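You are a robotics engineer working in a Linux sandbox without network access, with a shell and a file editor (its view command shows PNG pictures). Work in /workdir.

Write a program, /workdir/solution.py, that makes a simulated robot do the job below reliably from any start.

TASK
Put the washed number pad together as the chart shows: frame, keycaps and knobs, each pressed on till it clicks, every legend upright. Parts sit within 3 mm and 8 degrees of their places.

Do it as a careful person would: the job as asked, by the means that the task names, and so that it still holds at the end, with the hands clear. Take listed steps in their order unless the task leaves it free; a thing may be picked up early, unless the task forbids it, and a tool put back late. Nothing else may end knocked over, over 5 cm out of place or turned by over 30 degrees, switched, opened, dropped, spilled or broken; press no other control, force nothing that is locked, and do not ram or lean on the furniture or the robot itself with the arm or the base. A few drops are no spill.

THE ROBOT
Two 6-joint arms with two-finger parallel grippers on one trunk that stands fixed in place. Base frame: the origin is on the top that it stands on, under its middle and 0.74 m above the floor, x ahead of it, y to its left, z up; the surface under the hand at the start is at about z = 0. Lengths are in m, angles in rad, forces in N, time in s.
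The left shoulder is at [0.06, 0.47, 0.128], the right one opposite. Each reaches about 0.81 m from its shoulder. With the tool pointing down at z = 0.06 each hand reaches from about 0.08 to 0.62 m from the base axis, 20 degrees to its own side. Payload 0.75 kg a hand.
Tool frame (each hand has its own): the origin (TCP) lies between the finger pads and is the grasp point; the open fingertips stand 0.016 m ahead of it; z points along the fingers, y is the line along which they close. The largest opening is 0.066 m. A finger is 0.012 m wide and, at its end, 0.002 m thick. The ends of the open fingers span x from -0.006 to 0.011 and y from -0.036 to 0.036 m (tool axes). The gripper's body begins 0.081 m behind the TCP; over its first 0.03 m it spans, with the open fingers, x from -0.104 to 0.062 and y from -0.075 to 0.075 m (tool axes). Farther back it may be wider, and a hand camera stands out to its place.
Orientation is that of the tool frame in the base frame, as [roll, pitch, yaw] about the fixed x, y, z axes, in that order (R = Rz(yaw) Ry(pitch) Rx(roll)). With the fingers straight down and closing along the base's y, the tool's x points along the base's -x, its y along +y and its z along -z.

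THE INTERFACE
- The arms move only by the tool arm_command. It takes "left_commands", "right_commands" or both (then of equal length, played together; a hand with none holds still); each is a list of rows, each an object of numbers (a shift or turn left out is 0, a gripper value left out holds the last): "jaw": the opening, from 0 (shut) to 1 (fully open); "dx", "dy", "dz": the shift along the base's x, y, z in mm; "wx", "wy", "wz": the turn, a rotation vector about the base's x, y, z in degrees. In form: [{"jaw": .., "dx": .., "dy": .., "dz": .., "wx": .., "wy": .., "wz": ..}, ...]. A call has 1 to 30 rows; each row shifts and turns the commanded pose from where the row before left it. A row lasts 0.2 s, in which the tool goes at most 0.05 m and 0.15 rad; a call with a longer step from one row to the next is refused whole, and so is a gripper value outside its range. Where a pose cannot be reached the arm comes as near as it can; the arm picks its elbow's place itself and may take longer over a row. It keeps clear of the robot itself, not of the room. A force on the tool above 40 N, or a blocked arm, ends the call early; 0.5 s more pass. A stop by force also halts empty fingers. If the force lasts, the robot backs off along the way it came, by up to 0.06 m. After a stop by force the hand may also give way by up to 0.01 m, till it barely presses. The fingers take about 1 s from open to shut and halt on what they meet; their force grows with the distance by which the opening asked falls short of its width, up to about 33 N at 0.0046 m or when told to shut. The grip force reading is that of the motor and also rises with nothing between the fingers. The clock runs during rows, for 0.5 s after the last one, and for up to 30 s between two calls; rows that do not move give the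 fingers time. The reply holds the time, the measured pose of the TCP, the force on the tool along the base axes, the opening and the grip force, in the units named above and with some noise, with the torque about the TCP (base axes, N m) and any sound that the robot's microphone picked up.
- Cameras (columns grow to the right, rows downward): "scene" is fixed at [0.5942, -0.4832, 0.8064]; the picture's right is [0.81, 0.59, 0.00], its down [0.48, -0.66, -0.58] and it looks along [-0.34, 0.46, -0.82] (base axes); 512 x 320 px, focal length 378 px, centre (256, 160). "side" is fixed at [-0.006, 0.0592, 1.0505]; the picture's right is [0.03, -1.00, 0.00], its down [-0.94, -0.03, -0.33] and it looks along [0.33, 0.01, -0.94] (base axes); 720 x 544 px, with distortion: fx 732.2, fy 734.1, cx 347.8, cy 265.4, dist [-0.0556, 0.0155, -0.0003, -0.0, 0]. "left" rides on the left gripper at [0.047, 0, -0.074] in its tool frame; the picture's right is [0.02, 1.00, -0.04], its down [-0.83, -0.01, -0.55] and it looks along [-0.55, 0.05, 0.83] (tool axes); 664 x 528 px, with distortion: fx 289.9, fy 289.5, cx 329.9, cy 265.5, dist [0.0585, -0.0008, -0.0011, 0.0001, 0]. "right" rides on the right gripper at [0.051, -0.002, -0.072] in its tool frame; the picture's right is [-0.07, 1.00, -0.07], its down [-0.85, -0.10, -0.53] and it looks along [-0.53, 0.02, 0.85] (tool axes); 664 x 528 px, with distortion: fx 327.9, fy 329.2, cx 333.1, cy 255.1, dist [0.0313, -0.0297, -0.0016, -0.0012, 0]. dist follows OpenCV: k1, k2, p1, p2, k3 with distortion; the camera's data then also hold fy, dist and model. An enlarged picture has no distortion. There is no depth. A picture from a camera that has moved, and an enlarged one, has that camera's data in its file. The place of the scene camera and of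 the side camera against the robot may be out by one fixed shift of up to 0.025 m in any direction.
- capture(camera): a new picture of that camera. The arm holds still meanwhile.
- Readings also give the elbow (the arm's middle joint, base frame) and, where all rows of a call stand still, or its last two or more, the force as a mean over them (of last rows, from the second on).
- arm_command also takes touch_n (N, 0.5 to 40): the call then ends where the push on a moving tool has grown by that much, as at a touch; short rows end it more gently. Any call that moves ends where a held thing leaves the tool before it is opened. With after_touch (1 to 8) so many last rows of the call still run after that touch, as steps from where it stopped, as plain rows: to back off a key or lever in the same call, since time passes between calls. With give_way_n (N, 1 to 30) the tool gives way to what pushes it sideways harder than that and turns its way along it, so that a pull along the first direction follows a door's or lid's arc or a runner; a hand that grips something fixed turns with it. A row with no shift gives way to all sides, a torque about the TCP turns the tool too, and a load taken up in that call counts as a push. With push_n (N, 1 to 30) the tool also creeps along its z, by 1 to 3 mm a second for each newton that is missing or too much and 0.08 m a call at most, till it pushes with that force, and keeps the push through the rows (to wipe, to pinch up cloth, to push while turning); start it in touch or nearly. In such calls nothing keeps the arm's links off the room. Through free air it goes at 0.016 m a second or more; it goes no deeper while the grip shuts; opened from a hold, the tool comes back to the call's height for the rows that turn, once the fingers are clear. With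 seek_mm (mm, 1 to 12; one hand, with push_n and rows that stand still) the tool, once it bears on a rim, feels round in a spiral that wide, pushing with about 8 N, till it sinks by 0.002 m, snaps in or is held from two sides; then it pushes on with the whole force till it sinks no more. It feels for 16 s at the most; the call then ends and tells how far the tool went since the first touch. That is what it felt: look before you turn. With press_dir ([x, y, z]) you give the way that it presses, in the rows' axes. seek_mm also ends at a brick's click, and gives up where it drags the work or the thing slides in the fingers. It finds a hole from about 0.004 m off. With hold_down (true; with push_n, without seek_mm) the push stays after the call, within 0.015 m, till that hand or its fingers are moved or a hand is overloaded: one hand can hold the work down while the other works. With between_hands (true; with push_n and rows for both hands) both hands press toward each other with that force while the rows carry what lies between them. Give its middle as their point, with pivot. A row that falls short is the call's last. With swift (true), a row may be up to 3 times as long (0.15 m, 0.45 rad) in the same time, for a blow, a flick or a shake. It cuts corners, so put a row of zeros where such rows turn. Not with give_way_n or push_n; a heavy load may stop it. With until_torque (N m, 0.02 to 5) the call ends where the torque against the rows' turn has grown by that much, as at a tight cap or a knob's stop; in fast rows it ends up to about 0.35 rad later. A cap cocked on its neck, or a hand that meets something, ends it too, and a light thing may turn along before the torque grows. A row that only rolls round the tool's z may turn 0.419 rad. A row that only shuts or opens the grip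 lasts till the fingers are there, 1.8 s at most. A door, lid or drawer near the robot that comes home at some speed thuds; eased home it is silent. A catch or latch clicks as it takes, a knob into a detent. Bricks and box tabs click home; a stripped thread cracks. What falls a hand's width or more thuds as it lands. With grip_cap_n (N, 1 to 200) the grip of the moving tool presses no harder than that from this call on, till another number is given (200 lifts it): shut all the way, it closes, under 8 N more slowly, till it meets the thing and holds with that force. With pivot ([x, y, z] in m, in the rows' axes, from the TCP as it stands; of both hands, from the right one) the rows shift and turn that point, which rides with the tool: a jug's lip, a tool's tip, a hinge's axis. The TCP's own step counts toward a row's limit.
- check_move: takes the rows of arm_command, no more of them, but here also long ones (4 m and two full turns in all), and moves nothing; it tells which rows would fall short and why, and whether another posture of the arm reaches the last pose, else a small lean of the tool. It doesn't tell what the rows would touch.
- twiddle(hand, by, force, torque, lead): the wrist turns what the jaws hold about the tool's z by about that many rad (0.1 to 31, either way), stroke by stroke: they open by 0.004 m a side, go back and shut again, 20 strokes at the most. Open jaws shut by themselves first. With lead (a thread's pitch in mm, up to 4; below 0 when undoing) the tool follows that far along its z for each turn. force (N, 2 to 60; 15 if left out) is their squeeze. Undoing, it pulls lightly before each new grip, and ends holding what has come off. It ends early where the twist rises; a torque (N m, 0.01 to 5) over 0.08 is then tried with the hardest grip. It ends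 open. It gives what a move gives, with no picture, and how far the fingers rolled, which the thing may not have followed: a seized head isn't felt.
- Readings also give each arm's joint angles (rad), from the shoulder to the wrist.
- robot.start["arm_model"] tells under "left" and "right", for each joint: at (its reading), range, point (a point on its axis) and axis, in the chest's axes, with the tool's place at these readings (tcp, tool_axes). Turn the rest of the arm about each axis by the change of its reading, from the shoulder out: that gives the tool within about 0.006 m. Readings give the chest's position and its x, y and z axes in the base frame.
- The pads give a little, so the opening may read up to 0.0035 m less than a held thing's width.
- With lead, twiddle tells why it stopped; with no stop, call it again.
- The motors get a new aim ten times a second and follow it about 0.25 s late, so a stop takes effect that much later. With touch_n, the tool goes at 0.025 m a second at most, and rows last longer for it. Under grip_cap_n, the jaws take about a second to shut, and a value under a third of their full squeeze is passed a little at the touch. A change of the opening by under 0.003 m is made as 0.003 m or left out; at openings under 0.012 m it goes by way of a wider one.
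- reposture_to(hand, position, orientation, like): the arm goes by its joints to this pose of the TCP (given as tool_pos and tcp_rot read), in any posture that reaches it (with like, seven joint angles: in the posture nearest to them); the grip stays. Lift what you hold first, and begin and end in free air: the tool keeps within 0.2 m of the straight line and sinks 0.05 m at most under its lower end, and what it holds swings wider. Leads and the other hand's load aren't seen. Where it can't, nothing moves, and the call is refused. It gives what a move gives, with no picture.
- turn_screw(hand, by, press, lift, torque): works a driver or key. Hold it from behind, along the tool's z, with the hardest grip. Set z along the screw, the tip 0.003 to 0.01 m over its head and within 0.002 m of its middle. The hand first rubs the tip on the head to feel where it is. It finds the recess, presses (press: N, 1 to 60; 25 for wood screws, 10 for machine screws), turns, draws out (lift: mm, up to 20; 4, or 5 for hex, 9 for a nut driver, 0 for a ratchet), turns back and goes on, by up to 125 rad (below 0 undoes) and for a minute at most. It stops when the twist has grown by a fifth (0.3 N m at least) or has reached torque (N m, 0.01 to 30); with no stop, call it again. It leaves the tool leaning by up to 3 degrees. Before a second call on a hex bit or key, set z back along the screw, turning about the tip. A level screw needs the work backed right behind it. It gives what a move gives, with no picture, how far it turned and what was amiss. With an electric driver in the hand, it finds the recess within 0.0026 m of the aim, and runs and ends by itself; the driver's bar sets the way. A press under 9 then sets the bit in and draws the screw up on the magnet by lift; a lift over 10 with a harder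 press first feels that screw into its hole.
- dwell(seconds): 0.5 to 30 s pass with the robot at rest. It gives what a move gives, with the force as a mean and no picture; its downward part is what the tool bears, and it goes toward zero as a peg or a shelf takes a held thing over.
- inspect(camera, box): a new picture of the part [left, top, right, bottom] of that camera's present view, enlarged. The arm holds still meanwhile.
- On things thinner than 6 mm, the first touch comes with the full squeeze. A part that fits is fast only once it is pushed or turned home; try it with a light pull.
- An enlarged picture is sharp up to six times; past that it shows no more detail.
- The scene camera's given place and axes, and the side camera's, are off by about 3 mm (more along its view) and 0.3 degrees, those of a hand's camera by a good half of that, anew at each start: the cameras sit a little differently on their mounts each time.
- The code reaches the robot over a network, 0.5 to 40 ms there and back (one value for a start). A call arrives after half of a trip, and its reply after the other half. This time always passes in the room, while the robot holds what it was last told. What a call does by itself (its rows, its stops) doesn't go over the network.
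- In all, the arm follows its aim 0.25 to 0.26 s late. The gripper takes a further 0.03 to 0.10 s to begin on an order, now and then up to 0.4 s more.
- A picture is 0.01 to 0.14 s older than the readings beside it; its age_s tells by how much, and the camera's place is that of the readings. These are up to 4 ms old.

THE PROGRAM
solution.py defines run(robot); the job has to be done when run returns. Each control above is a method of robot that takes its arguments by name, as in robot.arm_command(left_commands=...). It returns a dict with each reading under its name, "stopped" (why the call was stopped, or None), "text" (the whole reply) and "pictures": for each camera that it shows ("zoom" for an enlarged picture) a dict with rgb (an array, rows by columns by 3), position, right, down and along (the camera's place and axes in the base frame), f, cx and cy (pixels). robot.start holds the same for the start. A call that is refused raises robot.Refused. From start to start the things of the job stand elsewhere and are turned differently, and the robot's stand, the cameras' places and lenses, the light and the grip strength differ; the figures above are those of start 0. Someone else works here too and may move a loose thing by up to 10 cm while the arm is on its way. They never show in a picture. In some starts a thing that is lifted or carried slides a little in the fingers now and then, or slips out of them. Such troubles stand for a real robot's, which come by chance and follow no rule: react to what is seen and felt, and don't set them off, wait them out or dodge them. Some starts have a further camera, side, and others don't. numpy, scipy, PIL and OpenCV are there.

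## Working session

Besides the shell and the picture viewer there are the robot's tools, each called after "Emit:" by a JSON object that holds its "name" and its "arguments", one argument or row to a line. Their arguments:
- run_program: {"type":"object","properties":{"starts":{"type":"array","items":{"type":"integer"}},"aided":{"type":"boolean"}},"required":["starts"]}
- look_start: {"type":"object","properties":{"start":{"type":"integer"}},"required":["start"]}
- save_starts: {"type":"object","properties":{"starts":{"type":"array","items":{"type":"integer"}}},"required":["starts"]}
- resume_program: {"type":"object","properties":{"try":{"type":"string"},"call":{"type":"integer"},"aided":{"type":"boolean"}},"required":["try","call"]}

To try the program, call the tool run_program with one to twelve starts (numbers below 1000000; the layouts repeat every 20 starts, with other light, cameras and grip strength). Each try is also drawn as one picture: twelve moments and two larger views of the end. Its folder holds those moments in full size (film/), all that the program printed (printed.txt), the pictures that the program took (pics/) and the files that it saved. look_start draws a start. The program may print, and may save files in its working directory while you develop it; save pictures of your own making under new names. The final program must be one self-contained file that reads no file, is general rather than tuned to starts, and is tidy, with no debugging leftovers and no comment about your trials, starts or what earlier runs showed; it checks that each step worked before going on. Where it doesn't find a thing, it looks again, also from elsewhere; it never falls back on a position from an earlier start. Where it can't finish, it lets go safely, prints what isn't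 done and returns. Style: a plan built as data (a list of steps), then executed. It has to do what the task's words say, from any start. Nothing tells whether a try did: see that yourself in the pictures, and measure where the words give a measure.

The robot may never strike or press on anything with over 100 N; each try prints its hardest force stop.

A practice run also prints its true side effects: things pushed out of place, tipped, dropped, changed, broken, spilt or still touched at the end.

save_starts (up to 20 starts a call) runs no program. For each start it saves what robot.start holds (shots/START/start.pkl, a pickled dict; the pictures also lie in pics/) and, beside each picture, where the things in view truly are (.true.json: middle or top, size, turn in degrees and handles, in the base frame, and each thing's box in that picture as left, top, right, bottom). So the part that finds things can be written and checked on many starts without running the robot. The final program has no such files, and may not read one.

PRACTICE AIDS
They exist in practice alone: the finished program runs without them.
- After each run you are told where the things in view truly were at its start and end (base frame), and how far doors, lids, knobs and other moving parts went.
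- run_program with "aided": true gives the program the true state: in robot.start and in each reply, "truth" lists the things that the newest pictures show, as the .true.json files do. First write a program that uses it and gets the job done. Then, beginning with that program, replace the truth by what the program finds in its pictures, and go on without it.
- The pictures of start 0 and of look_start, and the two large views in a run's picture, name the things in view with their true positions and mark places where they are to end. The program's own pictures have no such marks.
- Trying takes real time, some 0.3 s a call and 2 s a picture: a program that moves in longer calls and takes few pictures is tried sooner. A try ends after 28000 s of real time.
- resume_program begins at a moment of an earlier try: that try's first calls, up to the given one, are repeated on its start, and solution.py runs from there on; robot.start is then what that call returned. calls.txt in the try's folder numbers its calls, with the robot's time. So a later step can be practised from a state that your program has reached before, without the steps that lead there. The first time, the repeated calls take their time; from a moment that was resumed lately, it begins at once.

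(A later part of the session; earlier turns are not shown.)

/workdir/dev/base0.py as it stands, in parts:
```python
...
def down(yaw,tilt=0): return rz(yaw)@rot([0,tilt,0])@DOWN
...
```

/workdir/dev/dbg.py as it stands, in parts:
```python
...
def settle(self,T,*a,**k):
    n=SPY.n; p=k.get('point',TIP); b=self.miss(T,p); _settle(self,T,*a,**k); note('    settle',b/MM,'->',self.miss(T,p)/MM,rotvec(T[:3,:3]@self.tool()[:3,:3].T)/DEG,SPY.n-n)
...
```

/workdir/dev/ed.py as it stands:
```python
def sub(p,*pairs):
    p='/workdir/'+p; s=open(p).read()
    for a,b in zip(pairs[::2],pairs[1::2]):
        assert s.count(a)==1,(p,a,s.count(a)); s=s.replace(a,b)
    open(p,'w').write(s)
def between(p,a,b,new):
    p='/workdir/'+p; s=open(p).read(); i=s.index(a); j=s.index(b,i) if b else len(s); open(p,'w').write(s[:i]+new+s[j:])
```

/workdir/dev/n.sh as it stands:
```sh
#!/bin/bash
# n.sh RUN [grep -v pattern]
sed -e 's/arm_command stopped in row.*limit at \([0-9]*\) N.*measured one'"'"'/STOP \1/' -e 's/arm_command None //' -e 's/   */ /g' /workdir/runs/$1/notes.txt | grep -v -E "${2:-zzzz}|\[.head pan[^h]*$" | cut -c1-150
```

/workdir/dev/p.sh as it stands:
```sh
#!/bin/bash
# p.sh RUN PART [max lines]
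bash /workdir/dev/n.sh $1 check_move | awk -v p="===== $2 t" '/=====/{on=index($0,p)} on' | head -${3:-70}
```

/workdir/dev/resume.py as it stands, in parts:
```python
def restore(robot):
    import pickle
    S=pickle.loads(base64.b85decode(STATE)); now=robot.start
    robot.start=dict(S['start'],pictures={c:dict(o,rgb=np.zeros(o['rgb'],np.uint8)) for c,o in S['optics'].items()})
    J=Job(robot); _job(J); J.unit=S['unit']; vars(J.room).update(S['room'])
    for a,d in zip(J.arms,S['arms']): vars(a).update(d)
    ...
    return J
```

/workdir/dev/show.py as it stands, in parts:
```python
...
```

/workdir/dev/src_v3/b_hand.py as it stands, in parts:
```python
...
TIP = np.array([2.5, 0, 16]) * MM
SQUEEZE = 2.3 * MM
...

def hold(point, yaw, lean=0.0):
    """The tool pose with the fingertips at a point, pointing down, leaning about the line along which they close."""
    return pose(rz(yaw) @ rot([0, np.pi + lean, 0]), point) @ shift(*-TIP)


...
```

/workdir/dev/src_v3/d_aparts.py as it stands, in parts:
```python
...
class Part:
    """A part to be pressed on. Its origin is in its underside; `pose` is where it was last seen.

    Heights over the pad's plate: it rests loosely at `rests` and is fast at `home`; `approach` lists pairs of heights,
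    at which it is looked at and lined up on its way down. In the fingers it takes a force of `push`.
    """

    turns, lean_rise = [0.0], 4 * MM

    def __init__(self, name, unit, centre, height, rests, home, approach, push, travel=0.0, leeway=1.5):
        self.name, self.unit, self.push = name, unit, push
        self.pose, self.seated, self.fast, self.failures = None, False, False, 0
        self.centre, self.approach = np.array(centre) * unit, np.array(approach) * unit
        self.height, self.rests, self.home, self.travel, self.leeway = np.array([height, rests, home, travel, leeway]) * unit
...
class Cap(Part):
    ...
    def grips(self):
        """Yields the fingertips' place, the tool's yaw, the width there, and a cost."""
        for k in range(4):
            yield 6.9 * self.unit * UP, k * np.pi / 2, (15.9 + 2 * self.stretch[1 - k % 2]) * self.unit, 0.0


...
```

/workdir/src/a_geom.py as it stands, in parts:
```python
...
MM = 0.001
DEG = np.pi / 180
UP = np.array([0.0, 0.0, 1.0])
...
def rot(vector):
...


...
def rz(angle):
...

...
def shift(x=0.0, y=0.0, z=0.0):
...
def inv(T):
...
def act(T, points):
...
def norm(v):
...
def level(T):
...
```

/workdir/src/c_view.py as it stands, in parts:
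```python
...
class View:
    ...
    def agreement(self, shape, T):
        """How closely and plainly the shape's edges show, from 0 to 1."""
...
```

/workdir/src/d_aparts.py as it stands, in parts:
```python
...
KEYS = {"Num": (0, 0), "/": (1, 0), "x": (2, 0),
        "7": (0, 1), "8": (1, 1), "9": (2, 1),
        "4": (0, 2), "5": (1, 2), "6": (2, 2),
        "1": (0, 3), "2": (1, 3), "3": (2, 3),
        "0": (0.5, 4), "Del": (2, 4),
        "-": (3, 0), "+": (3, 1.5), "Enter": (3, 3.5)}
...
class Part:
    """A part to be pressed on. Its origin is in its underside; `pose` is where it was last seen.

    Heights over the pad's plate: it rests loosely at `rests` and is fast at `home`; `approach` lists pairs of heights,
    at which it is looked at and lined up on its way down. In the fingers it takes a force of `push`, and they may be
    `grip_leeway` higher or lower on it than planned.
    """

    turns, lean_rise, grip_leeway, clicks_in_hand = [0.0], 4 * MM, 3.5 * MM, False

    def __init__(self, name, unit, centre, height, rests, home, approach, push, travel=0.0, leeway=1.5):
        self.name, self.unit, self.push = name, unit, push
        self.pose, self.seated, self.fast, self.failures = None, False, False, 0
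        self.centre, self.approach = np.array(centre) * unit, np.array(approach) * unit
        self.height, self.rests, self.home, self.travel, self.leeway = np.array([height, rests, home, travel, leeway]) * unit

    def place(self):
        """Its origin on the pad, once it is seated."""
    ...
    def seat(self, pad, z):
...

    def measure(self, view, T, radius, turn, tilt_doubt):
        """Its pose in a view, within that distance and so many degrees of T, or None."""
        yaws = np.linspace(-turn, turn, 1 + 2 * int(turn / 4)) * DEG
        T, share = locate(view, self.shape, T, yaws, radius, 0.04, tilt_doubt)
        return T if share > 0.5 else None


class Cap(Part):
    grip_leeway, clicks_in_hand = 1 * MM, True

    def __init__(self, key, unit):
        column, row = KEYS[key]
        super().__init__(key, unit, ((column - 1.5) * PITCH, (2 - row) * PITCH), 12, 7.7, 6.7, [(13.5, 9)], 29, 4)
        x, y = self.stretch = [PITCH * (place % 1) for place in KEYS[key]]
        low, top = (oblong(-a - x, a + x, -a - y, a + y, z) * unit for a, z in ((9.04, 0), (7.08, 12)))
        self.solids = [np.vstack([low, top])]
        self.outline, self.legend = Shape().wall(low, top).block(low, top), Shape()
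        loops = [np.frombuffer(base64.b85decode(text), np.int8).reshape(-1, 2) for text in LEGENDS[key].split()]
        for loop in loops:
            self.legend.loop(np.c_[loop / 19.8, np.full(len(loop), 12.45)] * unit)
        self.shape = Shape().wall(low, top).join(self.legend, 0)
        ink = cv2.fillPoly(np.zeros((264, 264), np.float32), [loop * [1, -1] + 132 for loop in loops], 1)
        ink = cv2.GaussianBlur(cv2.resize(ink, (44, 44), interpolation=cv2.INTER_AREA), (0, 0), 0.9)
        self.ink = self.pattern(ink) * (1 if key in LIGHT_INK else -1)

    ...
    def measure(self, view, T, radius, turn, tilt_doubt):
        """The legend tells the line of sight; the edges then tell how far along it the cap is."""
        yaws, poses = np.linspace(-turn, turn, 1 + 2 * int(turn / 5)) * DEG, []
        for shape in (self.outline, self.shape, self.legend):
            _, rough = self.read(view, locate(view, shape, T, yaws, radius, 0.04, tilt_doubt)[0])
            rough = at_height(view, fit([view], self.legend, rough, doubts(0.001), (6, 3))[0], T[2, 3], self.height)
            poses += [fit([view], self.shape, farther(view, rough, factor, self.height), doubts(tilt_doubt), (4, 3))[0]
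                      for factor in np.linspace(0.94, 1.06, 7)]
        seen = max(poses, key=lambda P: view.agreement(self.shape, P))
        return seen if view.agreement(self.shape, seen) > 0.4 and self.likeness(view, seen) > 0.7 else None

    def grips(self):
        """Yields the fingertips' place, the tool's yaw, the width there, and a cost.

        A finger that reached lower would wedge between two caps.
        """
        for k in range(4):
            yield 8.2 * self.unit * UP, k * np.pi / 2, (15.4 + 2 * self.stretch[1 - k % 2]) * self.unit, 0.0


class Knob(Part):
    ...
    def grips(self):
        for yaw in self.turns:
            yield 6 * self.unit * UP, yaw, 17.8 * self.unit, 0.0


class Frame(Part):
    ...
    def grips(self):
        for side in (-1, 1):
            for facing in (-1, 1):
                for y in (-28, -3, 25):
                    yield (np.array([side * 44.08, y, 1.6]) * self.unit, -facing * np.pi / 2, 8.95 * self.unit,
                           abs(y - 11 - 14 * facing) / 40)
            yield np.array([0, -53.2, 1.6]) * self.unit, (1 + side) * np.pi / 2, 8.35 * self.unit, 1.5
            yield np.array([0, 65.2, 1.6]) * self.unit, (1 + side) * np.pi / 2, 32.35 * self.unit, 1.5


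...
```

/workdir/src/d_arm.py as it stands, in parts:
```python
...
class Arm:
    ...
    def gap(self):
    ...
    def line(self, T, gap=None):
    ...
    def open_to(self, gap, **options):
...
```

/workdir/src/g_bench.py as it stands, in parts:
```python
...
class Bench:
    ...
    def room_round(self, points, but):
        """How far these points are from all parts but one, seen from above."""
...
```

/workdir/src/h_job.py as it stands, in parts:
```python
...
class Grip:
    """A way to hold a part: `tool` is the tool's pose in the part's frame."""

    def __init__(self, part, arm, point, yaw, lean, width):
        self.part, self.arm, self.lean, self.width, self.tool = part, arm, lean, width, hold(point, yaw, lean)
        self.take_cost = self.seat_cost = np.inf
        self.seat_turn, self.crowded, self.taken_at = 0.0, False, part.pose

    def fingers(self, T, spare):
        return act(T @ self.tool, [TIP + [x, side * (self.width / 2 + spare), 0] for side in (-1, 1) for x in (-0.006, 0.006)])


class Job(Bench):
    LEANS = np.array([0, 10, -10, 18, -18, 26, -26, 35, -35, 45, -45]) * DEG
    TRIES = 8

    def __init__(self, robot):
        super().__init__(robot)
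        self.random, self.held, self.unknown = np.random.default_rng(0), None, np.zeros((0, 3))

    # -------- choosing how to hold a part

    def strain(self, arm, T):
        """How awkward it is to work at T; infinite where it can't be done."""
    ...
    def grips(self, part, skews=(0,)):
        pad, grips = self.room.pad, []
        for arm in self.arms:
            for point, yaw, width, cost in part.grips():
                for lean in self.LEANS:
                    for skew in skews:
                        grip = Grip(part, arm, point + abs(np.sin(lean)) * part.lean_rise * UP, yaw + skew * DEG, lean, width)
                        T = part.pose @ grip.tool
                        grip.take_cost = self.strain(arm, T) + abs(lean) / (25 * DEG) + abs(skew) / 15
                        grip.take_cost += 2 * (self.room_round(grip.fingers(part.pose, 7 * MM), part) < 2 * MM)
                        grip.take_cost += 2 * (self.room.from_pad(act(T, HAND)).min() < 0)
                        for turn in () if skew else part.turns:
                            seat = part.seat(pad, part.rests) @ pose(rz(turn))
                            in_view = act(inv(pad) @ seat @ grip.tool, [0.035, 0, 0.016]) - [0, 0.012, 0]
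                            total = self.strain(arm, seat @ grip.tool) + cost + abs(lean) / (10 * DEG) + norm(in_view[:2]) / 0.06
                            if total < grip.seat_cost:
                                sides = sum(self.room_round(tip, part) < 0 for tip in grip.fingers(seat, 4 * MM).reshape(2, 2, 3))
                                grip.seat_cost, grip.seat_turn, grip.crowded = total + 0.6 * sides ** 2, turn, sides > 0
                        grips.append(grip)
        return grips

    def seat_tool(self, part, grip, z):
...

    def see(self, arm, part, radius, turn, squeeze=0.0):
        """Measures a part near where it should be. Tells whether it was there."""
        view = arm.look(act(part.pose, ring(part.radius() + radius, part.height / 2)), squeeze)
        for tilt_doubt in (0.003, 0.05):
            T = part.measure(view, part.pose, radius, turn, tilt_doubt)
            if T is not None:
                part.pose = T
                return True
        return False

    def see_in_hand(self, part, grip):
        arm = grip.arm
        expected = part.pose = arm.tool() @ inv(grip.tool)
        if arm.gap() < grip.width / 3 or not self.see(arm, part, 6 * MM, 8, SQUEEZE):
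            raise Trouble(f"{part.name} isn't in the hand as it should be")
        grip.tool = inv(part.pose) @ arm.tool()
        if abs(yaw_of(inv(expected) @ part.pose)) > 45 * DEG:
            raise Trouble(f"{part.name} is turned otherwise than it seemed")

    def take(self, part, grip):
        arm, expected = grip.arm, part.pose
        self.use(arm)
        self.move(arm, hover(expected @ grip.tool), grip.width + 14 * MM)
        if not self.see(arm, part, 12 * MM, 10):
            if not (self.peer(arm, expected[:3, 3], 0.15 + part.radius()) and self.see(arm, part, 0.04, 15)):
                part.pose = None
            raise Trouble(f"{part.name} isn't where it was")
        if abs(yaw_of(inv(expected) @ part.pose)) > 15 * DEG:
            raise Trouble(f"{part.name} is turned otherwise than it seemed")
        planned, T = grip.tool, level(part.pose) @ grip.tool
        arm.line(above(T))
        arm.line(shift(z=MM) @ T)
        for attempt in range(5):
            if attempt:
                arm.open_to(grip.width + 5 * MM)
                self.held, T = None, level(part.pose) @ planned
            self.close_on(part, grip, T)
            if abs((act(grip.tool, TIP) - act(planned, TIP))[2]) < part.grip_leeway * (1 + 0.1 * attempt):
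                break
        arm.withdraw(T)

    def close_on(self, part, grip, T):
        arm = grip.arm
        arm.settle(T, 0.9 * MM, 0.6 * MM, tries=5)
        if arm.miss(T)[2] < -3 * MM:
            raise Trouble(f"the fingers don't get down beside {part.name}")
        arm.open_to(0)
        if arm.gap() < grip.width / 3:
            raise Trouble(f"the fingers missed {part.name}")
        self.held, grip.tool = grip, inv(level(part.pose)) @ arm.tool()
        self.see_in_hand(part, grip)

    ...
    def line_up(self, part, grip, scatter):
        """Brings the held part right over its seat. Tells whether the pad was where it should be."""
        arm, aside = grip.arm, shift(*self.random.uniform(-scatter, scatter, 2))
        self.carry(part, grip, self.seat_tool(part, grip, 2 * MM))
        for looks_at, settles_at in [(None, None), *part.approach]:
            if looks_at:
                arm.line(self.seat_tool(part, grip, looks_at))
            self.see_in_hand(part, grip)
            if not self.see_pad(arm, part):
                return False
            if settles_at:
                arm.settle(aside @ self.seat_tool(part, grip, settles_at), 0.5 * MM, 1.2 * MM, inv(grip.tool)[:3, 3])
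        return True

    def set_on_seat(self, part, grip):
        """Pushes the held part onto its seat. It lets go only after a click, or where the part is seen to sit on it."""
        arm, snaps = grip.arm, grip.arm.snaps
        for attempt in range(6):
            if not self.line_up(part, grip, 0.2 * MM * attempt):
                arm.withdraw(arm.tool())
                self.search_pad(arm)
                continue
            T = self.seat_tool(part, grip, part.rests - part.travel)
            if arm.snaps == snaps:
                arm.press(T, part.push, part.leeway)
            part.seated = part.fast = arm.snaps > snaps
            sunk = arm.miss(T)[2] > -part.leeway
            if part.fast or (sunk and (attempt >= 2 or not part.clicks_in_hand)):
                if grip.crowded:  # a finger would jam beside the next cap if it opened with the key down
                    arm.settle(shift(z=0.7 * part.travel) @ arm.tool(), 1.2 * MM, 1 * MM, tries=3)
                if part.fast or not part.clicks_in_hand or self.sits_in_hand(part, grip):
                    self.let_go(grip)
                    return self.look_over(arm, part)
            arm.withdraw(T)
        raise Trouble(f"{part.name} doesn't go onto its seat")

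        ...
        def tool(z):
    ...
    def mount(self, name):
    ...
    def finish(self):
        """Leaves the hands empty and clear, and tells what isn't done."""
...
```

```bash
cd /workdir/dev && cp -r ../src src_v4 && cat > /tmp/e1.py <<'E'
from ed import *
sub('src/d_aparts.py',
'''    at which it is looked at and lined up on its way down. In the fingers it takes a force of `push`, and they may be
    `grip_leeway` higher or lower on it than planned.
    """

    turns, lean_rise, grip_leeway, clicks_in_hand = [0.0], 4 * MM, 3.5 * MM, False
''','''    at which it is looked at and lined up on its way down, the fingertips no lower than `lowest_tips`. In the fingers
    it takes a force of `push`; where that is to make it click, they have to hold it at `push_grip`.
    """

    turns, lean_rise, lowest_tips, push_grip = [0.0], 4 * MM, 0.0, None
''',
'''    def measure(self, view, T, radius, turn, tilt_doubt):
        """Its pose in a view, within that distance and so many degrees of T, or None."""''',
'''    def measure(self, view, T, radius, turn, tilt_doubt, known):
        """Its pose in a view, within that distance and so many degrees of T, or None. T is good along the `known` axes."""''',
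'''    grip_leeway, clicks_in_hand = 1 * MM, True

''','''    """It is carried in a low grip, which is safer, and pushed on in a high one: a finger would wedge between two caps."""

''',
'''[(13.5, 9)], 29, 4)
''','''[(15.5, 9)], 29, 4)
        self.lowest_tips, self.push_grip = 13 * unit, 8.1 * unit
''',
'''    def measure(self, view, T, radius, turn, tilt_doubt):
        """The legend''','''    def measure(self, view, T, radius, turn, tilt_doubt, known):
        """The legend''',
'''key=lambda P: view.agreement(self.shape, P))
        return seen if view.agreement(self.shape, seen) > 0.4 and''','''key=lambda P: view.agreement(self.shape, P) - norm((P - T)[:3, 3] * known) / (30 * MM))
        return seen if view.agreement(self.shape, seen) > 0.3 and''',
'''        """Yields the fingertips' place, the tool's yaw, the width there, and a cost.

        A finger that reached lower would wedge between two caps.
        """
        for k in range(4):
            yield 8.2 * self.unit * UP, k * np.pi / 2, (15.4 +''','''        """Yields the fingertips' place, the tool's yaw, the width there, and a cost."""
        for k in range(4):
            yield 4.2 * self.unit * UP, k * np.pi / 2, (16.7 +''',
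'''    def measure(self, view, T, radius, turn, tilt_doubt):
        """Its wall''','''    def measure(self, view, T, radius, turn, tilt_doubt, known):
        """Its wall''',
'yield 6 * self.unit * UP, yaw','yield 5 * self.unit * UP, yaw',
'44.08, y, 1.6]','44.08, y, 1]','-53.2, 1.6]','-53.2, 1]','65.2, 1.6]','65.2, 1]')
sub('src/h_job.py',
'''        self.part, self.arm, self.lean, self.width, self.tool = part, arm, lean, width, hold(point, yaw, lean)
''','''        self.part, self.arm, self.lean, self.width = part, arm, lean, width
        self.rise = abs(np.sin(lean)) * part.lean_rise
        self.tool = hold(point + self.rise * UP, yaw, lean)
''',
'''    def fingers(self, T, spare):''','''    def height(self):
        """How high on the part the fingers end."""
        return act(self.tool, TIP)[2] - self.rise

    def fingers(self, T, spare):''',
'point + abs(np.sin(lean)) * part.lean_rise * UP, yaw + skew','point, yaw + skew',
'''    def see(self, arm, part, radius, turn, squeeze=0.0):''','''    def see(self, arm, part, radius, turn, held=False):''',
'''part.height / 2)), squeeze)''','''part.height / 2)), SQUEEZE * held)''',
'''radius, turn, tilt_doubt)
''','''radius, turn, tilt_doubt, 1 - UP if held else UP / 2)
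''',
'6 * MM, 8, SQUEEZE)','6 * MM, 8, True)',
'''        planned, T = grip.tool, level(part.pose) @ grip.tool
''','''        planned, height, T = grip.tool, grip.height(), level(part.pose) @ grip.tool
''',
'''            if abs((act(grip.tool, TIP) - act(planned, TIP))[2]) < part.grip_leeway * (1 + 0.1 * attempt):''',
'''            if -2.5 * MM < (grip.height() - height) / (1 + 0.2 * attempt) < MM:''',
'''    def close_on(self, part, grip, T):
        arm = grip.arm
        arm.settle(T, 0.9 * MM,''','''    def close_on(self, part, grip, T, sideways=0.9 * MM):
        arm = grip.arm
        arm.settle(T, sideways,''',
'''        self.held, grip.tool = grip, inv(level(part.pose)) @ arm.tool()
''','''        self.held, part.seated, grip.tool = grip, False, inv(level(part.pose)) @ arm.tool()
''',
'''            if looks_at:
                arm.line(self.seat_tool(part, grip, looks_at))
''','''            if looks_at:
                lift = max(0, part.lowest_tips - settles_at - grip.height())
                arm.line(self.seat_tool(part, grip, looks_at + lift))
''',
'''self.seat_tool(part, grip, settles_at), 0.5 * MM, 1.2 * MM, inv(grip.tool)[:3, 3])
        return True
''','''self.seat_tool(part, grip, settles_at + lift), 0.5 * MM, 1.2 * MM, inv(grip.tool)[:3, 3])
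        if part.push_grip:
            self.shift_grip(part, grip, aside @ part.seat(self.room.pad, part.rests))
        return True

    def shift_grip(self, part, grip, seat):
        """Lets the part sink onto its seat between the fingers, and takes it again where it is to be pushed."""
        part.pose = seat
        for attempt in range(4):
            rise = part.push_grip - grip.height()
            if abs(rise) < MM * (1 + 0.1 * attempt):
                return
            grip.arm.open_to(grip.arm.gap() + SQUEEZE + 1.2 * MM + max(0, -rise / 3))
            self.held, part.seated = None, True
            self.close_on(part, grip, level(part.pose) @ shift(z=rise) @ grip.tool, 0.6 * MM)
''',
'attempt >= 2 or not part.clicks_in_hand','attempt >= 2 or not part.push_grip',
'or not part.clicks_in_hand or','or not part.push_grip or')
E
PYTHONPATH=. python3 /tmp/e1.py; cat > x11.py <<'E'
def run(robot):
    J=restore(robot); Job.TRIES=2; k=0
    for n in KEYS:
        if not J.parts[n].fast and k<7: J.mount(n); k+=1
    J.finish()
E
cd ..; bash mk.sh dev/state_018_start32_539.py dev/resume.py dev/x11.py
```

```text
(no output)
```

Emit:
{"name": "resume_program", "arguments": {
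  "try": "018_start32",
  "call": 539
}}

```text
start 32: the program ran to its end; ended at 1192 s after 460 calls; force stops 0; side effects: none; picture: runs/021_start32/film.png
truly, at the start (base frame, m): number pad middle [0.146, -0.201, 0.01], turned 104.0 degrees; top frame middle [0.326, 0.166, -0.005], turned 87.0 degrees; num lock keycap middle [0.273, -0.288, -0.003], turned 25.0 degrees; divide keycap middle [0.246, 0.399, -0.003], turned -177.0 degrees; times keycap middle [0.283, -0.041, -0.003], turned 76.0 degrees; minus keycap middle [0.064, 0.119, -0.003], turned 53.0 degrees; seven keycap middle [0.213, 0.098, -0.003], turned -114.0 degrees; eight keycap middle [0.368, 0.062, -0.003], turned 156.0 degrees; nine keycap middle [0.485, 0.308, -0.003], turned 128.0 degrees; plus keycap middle [0.347, -0.056, -0.003], turned -41.0 degrees; four keycap middle [0.355, -0.001, -0.003], turned 137.0 degrees; five keycap middle [0.364, -0.26, -0.003], turned -109.0 degrees; six keycap middle [0.139, 0.09, -0.003], turned 118.0 degrees; one keycap middle [0.284, -0.214, -0.003], turned 81.0 degrees; two keycap middle [0.27, 0.06, -0.003], turned 52.0 degrees; three keycap middle [0.324, 0.092, -0.003], turned 50.0 degrees
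truly, at the end (base frame, m): number pad middle [0.145, -0.205, 0.01], turned 100.0 degrees; top frame middle [0.145, -0.205, 0.016], turned 100.0 degrees; num lock keycap middle [0.126, -0.236, 0.024], turned -80.0 degrees; divide keycap middle [0.123, -0.218, 0.024], turned -80.0 degrees; times keycap middle [0.12, -0.2, 0.024], turned -80.0 degrees; minus keycap middle [0.117, -0.183, 0.024], turned -80.0 degrees; seven keycap middle [0.144, -0.233, 0.024], turned -80.0 degrees; eight keycap middle [0.141, -0.215, 0.024], turned -80.0 degrees; nine keycap middle [0.137, -0.197, 0.024], turned -79.0 degrees; plus keycap middle [0.347, -0.056, -0.003], turned -41.0 degrees; four keycap middle [0.161, -0.229, 0.024], turned -81.0 degrees; five keycap middle [0.158, -0.212, 0.024], turned -80.0 degrees; six keycap middle [0.267, -0.143, -0.001], turned 4.0 degrees; one keycap middle [0.179, -0.226, 0.024], turned -80.0 degrees; two keycap middle [0.176, -0.209, 0.024], turned -79.0 degrees; three keycap middle [0.173, -0.191, 0.024], turned -79.0 degrees
not fast ['6', '+', 'Enter', 'left knob', 'right knob']
```

```bash
cd /workdir/dev && python3 s6.py 021_start32; bash p.sh 021_start32 6 40;  bash p.sh 021_start32 2 60
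```

```text
021_start32
6      r0 h1.6 ! 6 isn't in the hand as i P ! 6 isn't to be seen 
1      r0 h3.4 h6.9 snap P 
2      r0 h3.8 h9.2 h9.3 h9.4 h6.0 snap P PAD 4
3      r18 h4.5 h9.6 snap P 
0      r0 h2.4 h11.3 h7.4 snap P (0.0 -0.6 -0.9) 
Del    l0R h2.9 P r0 h3.1 h8.6 snap P 
-      l10R h3.3 P r0 h3.3 h7.7 snap P ! Not done: 6, +, Enter, l 
[1] ===== 6 t 0.76
[2] choose right at [136.8 97.0 -6.9] pt [0.0 0.0 4.0] lean 0 cost 0.24 1.04 None
[5] see True [4.7 2.6 1.7 0.2 0.3 -0.8] share 1.00
[8] settle [-1.0 0.5 -1.7] -> [0.2 0.1 0.6] [-0.2 0.1 -0.0] 1
[9] gap 0.00 15.40
[10] see True [0.5 -0.5 0.8 0.1 0.4 -0.9] share 1.00
[10] held [-0.2 0.1 1.6] roll -0.04
[15] see True [0.1 -0.0 -0.1 -0.1 0.3 0.3] share 0.90
[15] held [-0.3 0.1 1.7] roll 0.01
[16] pad True [-0.3 -0.5 -0.1 -0.3 -0.0 -0.1] share 0.86
[18] see True [-0.1 0.1 0.2 0.2 0.0 -0.1] share 0.90
[18] held [-0.2 0.1 1.6] roll -0.14
[19] pad True [-0.1 -0.2 0.0 -0.1 0.1 0.0] share 0.80
[20] settle [0.6 0.5 -7.9] -> [-0.3 -0.1 0.0] [0.6 -0.3 -0.1] 1
[21] gap 18.90 19.40
[26] settle [-1.6 -0.7 3.0] -> [-0.3 -1.2 -1.4] [0.8 -0.3 0.2] 5
[27] gap 0.00 15.70
[28] see False [0.0 0.0 0.0 0.0 0.0 0.0] share 0.56
[28] !! 6 isn't in the hand as it should be
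[35] bear 2 [1.2 0.4 2.1] F [3.3 -0.3 14.0]
[36] pressed [1.3 0.5 2.0] F [-6.0 -0.6 0.9] drift [-0.0 -0.1 0.1 0.1 -0.3 -0.4]
[37] gap 19.20 18.60
[40] see False [0.0 0.0 0.0 0.0 0.0 0.0] share 0.37
[104] stock missing ['6'] s 0.96
[168] stock missing ['6'] s 0.96
[168] !! 6 isn't to be seen
[202] ===== 2 t 47.30
[202] choose right at [269.1 69.4 -6.9] pt [0.0 0.0 4.0] lean 0 cost 0.32 0.76 None
[205] see True [0.3 6.4 1.3 0.0 0.7 -1.7] share 1.00
[209] settle [-1.3 -2.2 -5.7] -> [-0.7 0.3 -0.3] [-0.4 0.1 0.3] 2
[210] gap 0.00 14.80
[211] see True [-0.1 0.2 0.7 0.1 0.3 0.1] share 1.00
[211] held [-0.1 0.5 3.8] roll -0.09
[216] see True [-0.0 -0.0 -0.2 0.2 0.2 -0.1] share 1.00
[216] held [-0.0 0.5 3.9] roll 0.10
[217] pad True [0.2 0.1 0.2 -0.0 0.0 0.0] share 0.95
[219] see True [-0.0 0.1 0.1 0.1 0.2 -0.0] share 1.00
[219] held [-0.0 0.5 3.8] roll 0.30
[220] pad True [-0.5 0.3 0.1 -0.0 -0.1 -0.0] share 0.91
[221] settle [-1.4 -1.0 -7.4] -> [-0.0 -0.4 0.6] [-0.2 0.3 0.6] 1
[222] gap 18.30 19.10
[225] settle [0.5 0.8 4.7] -> [0.3 0.0 -0.1] [0.6 -0.3 0.4] 3
[226] gap 0.00 12.80
[227] see True [-1.3 1.6 -1.2 0.1 0.1 2.2] share 0.72
[227] held [-0.2 -0.6 9.2] roll -0.59
[228] gap 16.79 17.10
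[231] settle [0.2 -0.8 -1.3] -> [-0.6 0.3 -0.6] [-0.1 -0.2 -0.1] 3
[232] gap 0.00 12.50
[233] see True [-0.7 -0.3 -0.4 0.2 0.1 -1.6] share 0.97
[233] held [-0.1 -1.5 9.3] roll -0.18
[234] gap 16.50 16.80
[235] settle [-0.1 -0.3 -1.8] -> [-0.4 -0.3 0.1] [-0.2 0.0 0.1] 1
[236] gap 0.00 13.00
[237] see True [-0.3 -1.7 -1.9 0.0 0.0 -0.8] share 0.84
[237] held [-0.3 -0.4 9.4] roll -0.15
[238] gap 17.04 17.40
[239] settle [0.3 -0.8 -1.5] -> [0.2 -0.5 0.6] [-0.6 0.0 -0.6] 1
[240] gap 0.00 13.90
[241] see True [-0.2 0.8 1.0 -0.0 -0.0 0.1] share 1.00
[241] held [-0.2 -1.3 6.0] roll 0.28
[243] ['heard: snap']
[243] bear 4 [-2.3 -1.3 -0.5] F [-2.4 -1.1 20.7]
[244] pressed [-2.3 -1.2 -0.5] F [0.9 -0.8 1.8] drift [0.0 0.2 0.0 0.0 0.3 0.3]
[245] settle [0.0 0.0 2.7] -> [0.0 -0.2 0.3] [0.5 -0.4 0.1] 1
[246] see True [-0.1 0.1 0.2 0.1 0.4 1.1] share 1.00
[246] held [-0.2 -1.4 5.9] roll 0.64
[247] gap 17.10 17.10
[250] pad True [-3.9 -0.8 -0.3 0.1 0.1 -1.9] share 0.95
[251] see True [0.1 -0.3 -1.0 -0.1 -0.1 0.5] share 1.00
[251] on_seat True [0.1 -0.3 5.7 -0.1 -0.1 0.5]
```

```bash
cd /workdir/dev && python3 show.py 021_start32 4 480 18 19 28 40 227 233 237 241; python3 d1.py 021_start32 right 19 27
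```

```text
  20  5 [ 13 116] dq [ -0.08   1.45   0.08  -0.05  -1.04] lag [-14.63  28.73 -69.36  -0.58  41.80   4.78] Fz 2 z 39
  21  4 [ 13 116] dq [ -0.12   0.16  -0.18  -0.15  -0.00] lag [-14.51  28.57 -69.17  -0.44  41.80   4.53] Fz 2 z 39
  22  5 [ 13 115] dq [  0.03   0.02  -1.02   0.11   1.72] lag [-14.25  28.92 -70.70  -0.54  42.27   4.80] Fz -5 z 43
  23  5 [ 13 115] dq [  0.09  -0.13   0.67  -0.06  -0.28] lag [-14.42  27.52 -68.28  -0.48  40.98   4.51] Fz -2 z 41
  24  5 [ 13 115] dq [  0.40  -0.02  -0.37  -0.02   0.08] lag [-14.61  28.86 -70.39  -0.45  42.08   4.40] Fz -4 z 43
  25  5 [ 13 115] dq [ -0.35   0.07   0.33   0.00  -0.24] lag [-14.75  27.78 -68.67  -0.48  41.27   4.16] Fz -1 z 41
  26  5 [ 13 115] dq [  0.03  -0.02  -0.53   0.09   0.46] lag [-14.44  28.93 -70.51  -0.55  42.06   4.62] Fz -6 z 44
  27  4 [ 13 115] dq [  0.08   0.01  -0.01   0.01   0.00] lag [-14.52  28.92 -70.50  -0.56  42.06   4.54] Fz 0 z 44
```

View /workdir/v/m.png

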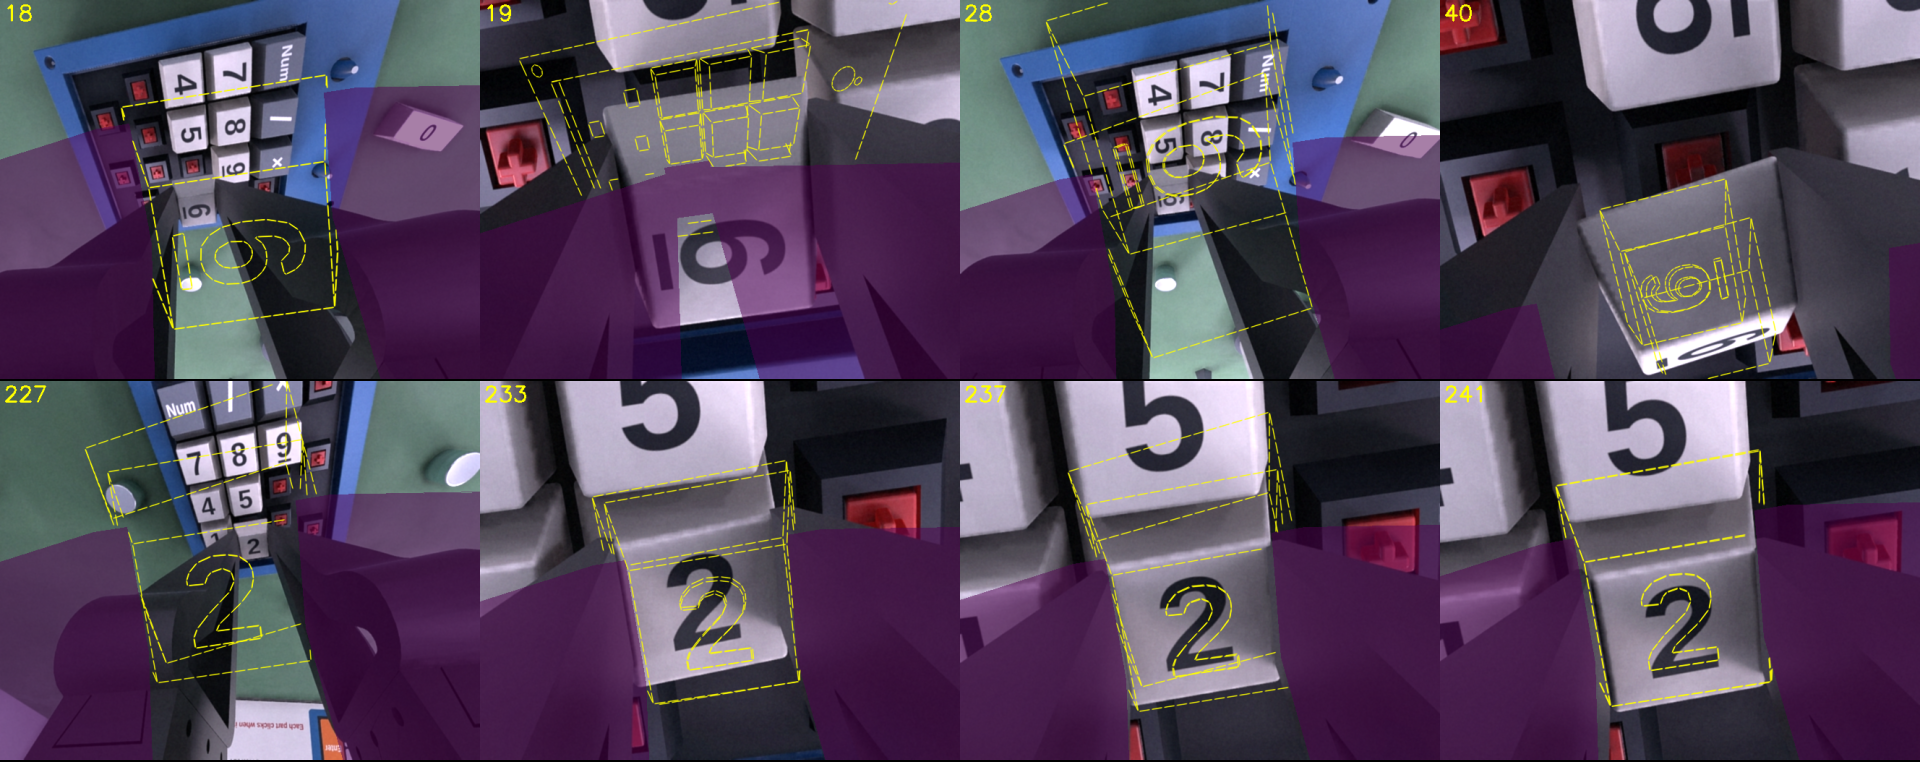

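```bash
cd /workdir/dev && ls ../runs/021_start32/pics | head -5; cat > /tmp/e1.py <<'E'
from ed import *
sub('src/d_aparts.py',
'''on its way down, the fingertips no lower than `lowest_tips`. In the fingers
    it takes a force of `push`; where that is to make it click, they have to hold it at `push_grip`.
''','''on its way down. In the fingers it takes a force of `push`.
''',
'turns, lean_rise, lowest_tips, push_grip = [0.0], 4 * MM, 0.0, None','turns, lean_rise, clicks_in_hand = [0.0], 4 * MM, False',
'''    """It is carried in a low grip, which is safer, and pushed on in a high one: a finger would wedge between two caps."""
''','''    clicks_in_hand = True
''',
'''        self.lowest_tips, self.push_grip = 13 * unit, 8.1 * unit
''','',
'yield 4.2 * self.unit','yield 4.4 * self.unit')
between('src/h_job.py','        if part.push_grip:\n','    def set_on_seat','        return True\n\n')
sub('src/h_job.py',
'''                lift = max(0, part.lowest_tips - settles_at - grip.height())
''','','looks_at + lift','looks_at','settles_at + lift','settles_at',
'attempt >= 2 or not part.push_grip','attempt >= 2 or not part.clicks_in_hand',
'or not part.push_grip or','or not part.clicks_in_hand or',
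'T, sideways=0.9 * MM):','T):','arm.settle(T, sideways,','arm.settle(T, 0.9 * MM,',
'self.held, part.seated, grip.tool = grip, False,','self.held, grip.tool = grip,',
'yaw, lean, width):','yaw, lean, roll, width):','self.rise * UP, yaw, lean)','self.rise * UP, yaw, lean, roll)',
'''                for lean in self.LEANS:
                    for skew in skews:
                        grip = Grip(part, arm, point, yaw + skew * DEG, lean, width)
''','''                tips = Grip(part, arm, point, yaw, 0, 0, width).fingers(part.seat(pad, part.rests), 4 * MM)
                tight = [int(part.clicks_in_hand and self.room_round(tip, part) < 0) for tip in tips.reshape(2, 2, 3)]
                for lean in self.LEANS:
                    for skew in skews:
                        grip = Grip(part, arm, point, yaw + skew * DEG, lean, (tight[1] - tight[0]) * self.ROLL, width)
''',
'    TRIES = 8\n','    ROLL = 10 * DEG\n    TRIES = 8\n',
'-2.5 * MM < (grip','-1.8 * MM < (grip')
sub('src/b_hand.py','def hold(point, yaw, lean=0.0):','def hold(point, yaw, lean=0.0, roll=0.0):','rz(yaw) @ rot([0, np.pi + lean, 0])','rz(yaw) @ rot([roll, 0, 0]) @ rot([0, np.pi + lean, 0])')
E
PYTHONPATH=. python3 /tmp/e1.py; cd ..; bash mk.sh dev/state_018_start32_539.py dev/resume.py dev/x11.py
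```

```text
1000_zoom.json
1000_zoom.png
1012_zoom.json
1012_zoom.png
1018_zoom.json
```

Emit:
{"name": "resume_program", "arguments": {
  "try": "018_start32",
  "call": 539
}}

```text
start 32: the program ran to its end; ended at 1094 s after 344 calls; force stops 1, the hardest at 46 N; side effects: none; picture: runs/022_start32/film.png
truly, at the start (base frame, m): number pad middle [0.146, -0.201, 0.01], turned 104.0 degrees; top frame middle [0.326, 0.166, -0.005], turned 87.0 degrees; num lock keycap middle [0.273, -0.288, -0.003], turned 25.0 degrees; divide keycap middle [0.246, 0.399, -0.003], turned -177.0 degrees; times keycap middle [0.283, -0.041, -0.003], turned 76.0 degrees; minus keycap middle [0.064, 0.119, -0.003], turned 53.0 degrees; seven keycap middle [0.213, 0.098, -0.003], turned -114.0 degrees; eight keycap middle [0.368, 0.062, -0.003], turned 156.0 degrees; nine keycap middle [0.485, 0.308, -0.003], turned 128.0 degrees; plus keycap middle [0.347, -0.056, -0.003], turned -41.0 degrees; four keycap middle [0.355, -0.001, -0.003], turned 137.0 degrees; five keycap middle [0.364, -0.26, -0.003], turned -109.0 degrees; six keycap middle [0.139, 0.09, -0.003], turned 118.0 degrees; one keycap middle [0.284, -0.214, -0.003], turned 81.0 degrees; two keycap middle [0.27, 0.06, -0.003], turned 52.0 degrees; three keycap middle [0.324, 0.092, -0.003], turned 50.0 degrees
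truly, at the end (base frame, m): number pad middle [0.148, -0.207, 0.01], turned 101.0 degrees; top frame middle [0.148, -0.207, 0.016], turned 101.0 degrees; num lock keycap middle [0.129, -0.238, 0.024], turned -78.0 degrees; divide keycap middle [0.125, -0.22, 0.024], turned -79.0 degrees; times keycap middle [0.122, -0.203, 0.024], turned -79.0 degrees; minus keycap middle [0.118, -0.185, 0.024], turned -77.0 degrees; seven keycap middle [0.146, -0.234, 0.024], turned -79.0 degrees; eight keycap middle [0.143, -0.217, 0.024], turned -79.0 degrees; nine keycap middle [0.139, -0.199, 0.024], turned -78.0 degrees; plus keycap middle [0.347, -0.056, -0.003], turned -41.0 degrees; four keycap middle [0.164, -0.231, 0.024], turned -79.0 degrees; five keycap middle [0.161, -0.213, 0.024], turned -79.0 degrees; six keycap middle [0.157, -0.195, 0.024], turned -78.0 degrees; one keycap middle [0.182, -0.227, 0.024], turned -80.0 degrees; two keycap middle [0.178, -0.21, 0.024], turned -80.0 degrees; three keycap middle [0.175, -0.192, 0.024], turned -79.0 degrees
not fast ['+', 'Enter', 'left knob', 'right knob']
```

```bash
cd /workdir/dev && ls ../runs/022_start32/pics | sort -n | head -4; python3 s6.py 022_start32; bash n.sh 022_start32 "settle|see True|gap" | cut -c1-110 | head -120
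```

```text
587_zoom.json
587_zoom.png
591_zoom.json
591_zoom.png
022_start32
6      r0 h2.8 snap P 
1      r0 h3.6 snap P 
2      r0 h2.9 snap P 
3      r-10 h2.6 h6.0 (-0.4 0.3 0.8) snap P 
0      r0 h4.2 snap P 
Del    l0R h2.7 P r0 h2.8 (-0.7 -0.1 0.5) STOP P (-2.5 0.5 -0.1) (-0.1 -0.6 -0.9) snap P (2.5 -0.9 0.6) PAD 6
-      l10R h3.6 P r0 h2.4 (-1.0 -0.4 1.6) P (1.3 0.5 -2.1) snap P (-1.2 -0.4 1.9) ! Not done: +, Enter, left 
[1] ===== 6 t 0.61
[1] choose right at [136.8 97.0 -6.9] pt [0.0 0.0 4.2] lean 0 cost 0.00 1.36 None
[10] held [0.2 0.7 2.8] roll 9.06
[15] held [-0.2 0.8 2.9] roll 8.84
[16] pad True [0.8 -0.4 -0.0 -0.2 -0.3 -0.1] share 0.85
[18] held [-0.2 0.8 2.9] roll 8.66
[19] pad True [-0.4 -0.4 -0.1 0.0 -0.0 0.0] share 0.83
[24] bear 4 [0.2 0.3 -0.5] F [3.4 1.9 12.0]
[25] bear 9 [0.2 0.3 -0.5] F [2.6 0.7 15.5]
[26] bear 14 [-0.0 0.3 -0.4] F [5.6 1.1 19.3]
[27] ['heard: snap']
[27] bear 19 [-0.0 0.4 -1.1] F [-0.0 -0.6 19.3]
[28] pressed [-0.0 0.6 -1.1] F [-3.7 -0.2 -2.4] drift [0.1 -0.0 0.1 -0.4 0.1 0.0]
[30] held [-0.1 0.8 2.9] roll 8.47
[34] pad True [-1.0 -0.3 -0.2 -0.1 -0.2 0.3] share 0.86
[35] on_seat True [-0.4 0.6 5.6 0.1 -0.1 1.3]
[35] ===== 1 t 6.24
[35] choose right at [290.6 -209.1 -6.9] pt [0.0 0.0 4.2] lean 0 cost 0.00 1.06 None
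[44] held [0.1 -0.7 3.6] roll -9.38
[49] held [-0.2 -0.7 3.8] roll -9.23
[50] pad True [-0.4 0.4 -0.1 0.0 0.4 0.2] share 0.90
[52] held [-0.3 -0.8 3.7] roll -9.16
[53] pad True [-0.0 0.0 0.2 -0.1 0.0 -0.1] share 0.87
[57] bear 4 [0.6 0.4 0.5] F [1.8 1.3 8.0]
[58] bear 9 [0.5 0.4 0.2] F [5.8 0.3 15.2]
[59] bear 14 [0.4 0.4 -0.2] F [7.3 0.8 22.7]
[60] ['heard: snap']
[60] bear 19 [0.5 0.3 -0.9] F [10.6 2.1 22.7]
[61] pressed [0.5 0.6 -1.0] F [6.1 0.2 2.1] drift [-0.1 -0.3 0.3 0.2 -0.1 0.0]
[63] held [-0.3 -0.8 3.7] roll -9.08
[67] pad True [0.2 0.3 -0.2 -0.0 0.0 -0.0] share 0.92
[68] on_seat True [-0.0 -0.1 6.0 -0.2 0.1 -2.0]
[68] ===== 2 t 11.20
[68] choose right at [265.7 71.1 -6.9] pt [0.0 0.0 4.2] lean 0 cost 0.00 0.76 None
[77] held [0.2 0.1 2.9] roll -9.72
[82] held [-0.4 0.1 3.3] roll -9.58
[83] pad True [-0.1 0.2 0.2 0.1 -0.0 -0.1] share 0.93
[85] held [-0.4 0.1 3.4] roll -9.41
[86] pad True [-0.0 -0.2 0.1 -0.2 0.0 0.1] share 0.94
[89] bear 4 [0.5 0.4 -0.2] F [1.6 0.2 12.5]
[90] ['heard: snap']
[90] bear 9 [0.7 0.4 -1.2] F [8.3 1.0 14.4]
[91] pressed [0.8 0.6 -1.4] F [1.0 -0.8 0.1] drift [0.1 0.0 0.2 0.1 -0.1 0.2]
[93] held [-0.3 0.1 3.5] roll -9.40
[97] pad True [-0.1 -0.0 -0.4 0.1 -0.0 -0.2] share 0.93
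[98] on_seat True [-0.1 -0.1 6.1 -0.1 0.1 -1.5]
[98] ===== 3 t 16.12
[98] choose right at [318.7 104.9 -6.9] pt [0.0 0.0 4.9] lean -10 cost 1.05 1.74 None
[108] held [-0.4 -0.5 2.6] roll -9.44
[112] held [0.3 0.2 6.0] roll -9.51
[117] held [-0.1 0.5 6.8] roll -9.22
[118] pad True [0.3 0.5 -0.3 0.1 -0.2 0.0] share 0.92
[120] held [-0.1 0.5 6.7] roll -9.07
[121] pad True [-0.2 -0.1 0.4 -0.2 0.1 0.1] share 0.88
[127] bear 4 [0.8 0.1 0.4] F [-1.4 0.1 9.8]
[128] ['heard: snap']
[128] bear 9 [1.0 0.1 -0.9] F [-6.7 -0.9 12.2]
[129] pressed [1.1 0.1 -0.8] F [-6.3 -1.2 -4.0] drift [0.1 -0.1 -0.3 -0.3 0.1 0.1]
[131] held [-0.1 0.5 6.9] roll -8.99
[135] pad True [1.2 -0.3 0.0 0.3 -0.1 0.6] share 0.90
[136] on_seat True [-0.1 -0.1 6.4 -0.1 0.1 -0.9]
[136] ===== 0 t 22.34
[136] choose right at [34.9 -206.2 -6.9] pt [0.0 0.0 4.2] lean 0 cost 0.00 1.98 None
[148] held [0.4 -0.1 4.2] roll 9.63
[155] held [0.1 0.0 4.3] roll 9.42
[156] pad True [-0.1 -1.0 0.2 -0.7 0.1 -0.1] share 0.92
[158] held [0.1 0.0 4.3] roll 9.21
[159] pad True [0.2 -0.7 0.4 -0.0 -0.0 0.3] share 0.91
[163] bear 4 [-0.3 0.5 0.0] F [0.1 2.5 11.3]
[164] bear 9 [-0.3 0.5 -0.2] F [1.2 0.5 13.1]
[165] bear 14 [-0.3 0.3 -0.6] F [2.9 1.6 19.5]
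[166] ['heard: snap']
[166] bear 19 [-0.2 0.5 -1.2] F [5.8 4.9 25.3]
[167] pressed [-0.2 0.7 -0.6] F [-2.8 2.2 -4.8] drift [-0.1 -0.1 -0.2 -0.1 0.2 -0.2]
[169] held [0.1 -0.0 4.5] roll 9.00
[173] pad True [0.4 -0.2 -0.4 -0.0 -0.0 0.0] share 0.92
[174] on_seat True [-0.1 0.7 5.6 0.5 -0.1 0.8]
[174] ===== Del t 27.06
[175] choose left at [184.3 151.4 -6.9] pt [0.0 0.0 4.2] lean 0 cost 0.00 inf [160.0 20.0]
[184] held [1.1 -0.1 2.7] roll 0.13
[191] bear 2 [-0.4 -0.2 -0.9] F [-7.6 -0.6 6.4]
[192] pressed [-0.3 -0.0 -0.8] F [12.5 -0.0 4.4] drift [-0.1 -0.2 0.3 0.1 -0.3 -0.0]
[199] choose right at [160.1 20.3 -8.5] pt [0.0 0.0 4.2] lean 0 cost 0.00 0.91 None
[207] held [0.3 -0.3 2.8] roll -9.62
[212] held [-0.4 -0.4 3.3] roll -9.60
[213] pad True [-0.6 1.7 -0.3 0.4 0.2 0.1] share 0.92
[215] held [-0.4 -0.4 3.2] roll -9.49
[216] pad True [0.2 -0.1 0.5 -0.0 -0.1 -0.0] share 0.93
[225] STOP 46]
[225] pressed [-3.9 -1.1 7.3] F [-4.4 -0.9 0.2] drift [0.3 0.6 -0.3 0.6 -0.8 0.4]
[232] held [-2.9 0.1 3.1] roll -9.44
[233] pad True [0.3 -0.4 -0.2 -0.0 0.1 0.2] share 0.92
[235] held [-3.0 -0.5 2.2] roll -9.36
[236] pad True [-0.2 0.1 -0.0 -0.1 -0.1 -0.0] share 0.90
[242] ['heard: snap']
[242] bear 4 [0.3 -0.2 0.9] F [9.4 -0.6 17.3]
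[243] pressed [0.3 -0.1 0.9] F [-1.4 -0.2 -0.3] drift [-0.0 0.6 0.4 0.0 0.8 -0.1]
[245] held [-0.5 -1.4 2.8] roll -9.38
[249] pad True [-5.0 0.8 -0.3 0.1 0.2 -3.8] share 0.90
[250] on_seat True [-0.5 -0.0 5.6 0.1 -0.1 -5.6]
[250] ===== - t 39.26
[251] check_move None ["right hand would fall short: row 13 (row 13: the arm would meet the robot's body; shor
[252] check_move None ["right hand would fall short: row 14, 15 (row 14: the arm would meet the robot's body; 
[253] check_move None ["right hand would fall short: row 16, 17 (row 16: the arm would meet the robot's body; 
[254] check_move None ["right hand would fall short: row 20, 21 (row 20: the arm would meet the robot's body; 
[259] choose left at [63.3 121.1 -6.9] pt [0.0 0.0 4.9] lean 10 cost 0.40 inf [160.0 20.0]
[271] held [0.7 0.2 3.6] roll -10.20
[280] bear 2 [1.3 -0.1 -0.2] F [11.0 -1.1 13.3]
[281] pressed [1.3 0.1 -0.1] F [7.4 -0.1 2.5] drift [0.1 0.1 0.1 0.1 -0.2 -0.1]
[288] choose right at [160.1 19.0 -8.4] pt [0.0 0.0 4.2] lean 0 cost 0.00 1.02 None
[298] held [0.1 0.3 2.4] roll 9.26
[303] held [-0.1 0.3 2.8] roll 9.17
[304] pad True [-1.1 -1.3 0.7 -0.0 -0.2 -0.1] share 0.88
[306] held [-1.1 -0.1 4.4] roll 9.05
[307] pad True [-0.1 0.0 -0.1 0.2 0.2 0.1] share 0.83
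[312] bear 4 [-0.1 0.3 0.3] F [7.7 0.3 15.4]
[313] bear 9 [-0.0 0.2 0.3] F [0.4 0.3 17.9]
[314] bear 14 [-0.0 0.2 0.3] F [3.6 -1.1 23.2]
[315] bear 19 [-0.0 0.2 0.3] F [7.7 -2.2 30.6]
[316] bear 24 [0.0 0.0 0.3] F [10.3 -0.3 34.3]
```

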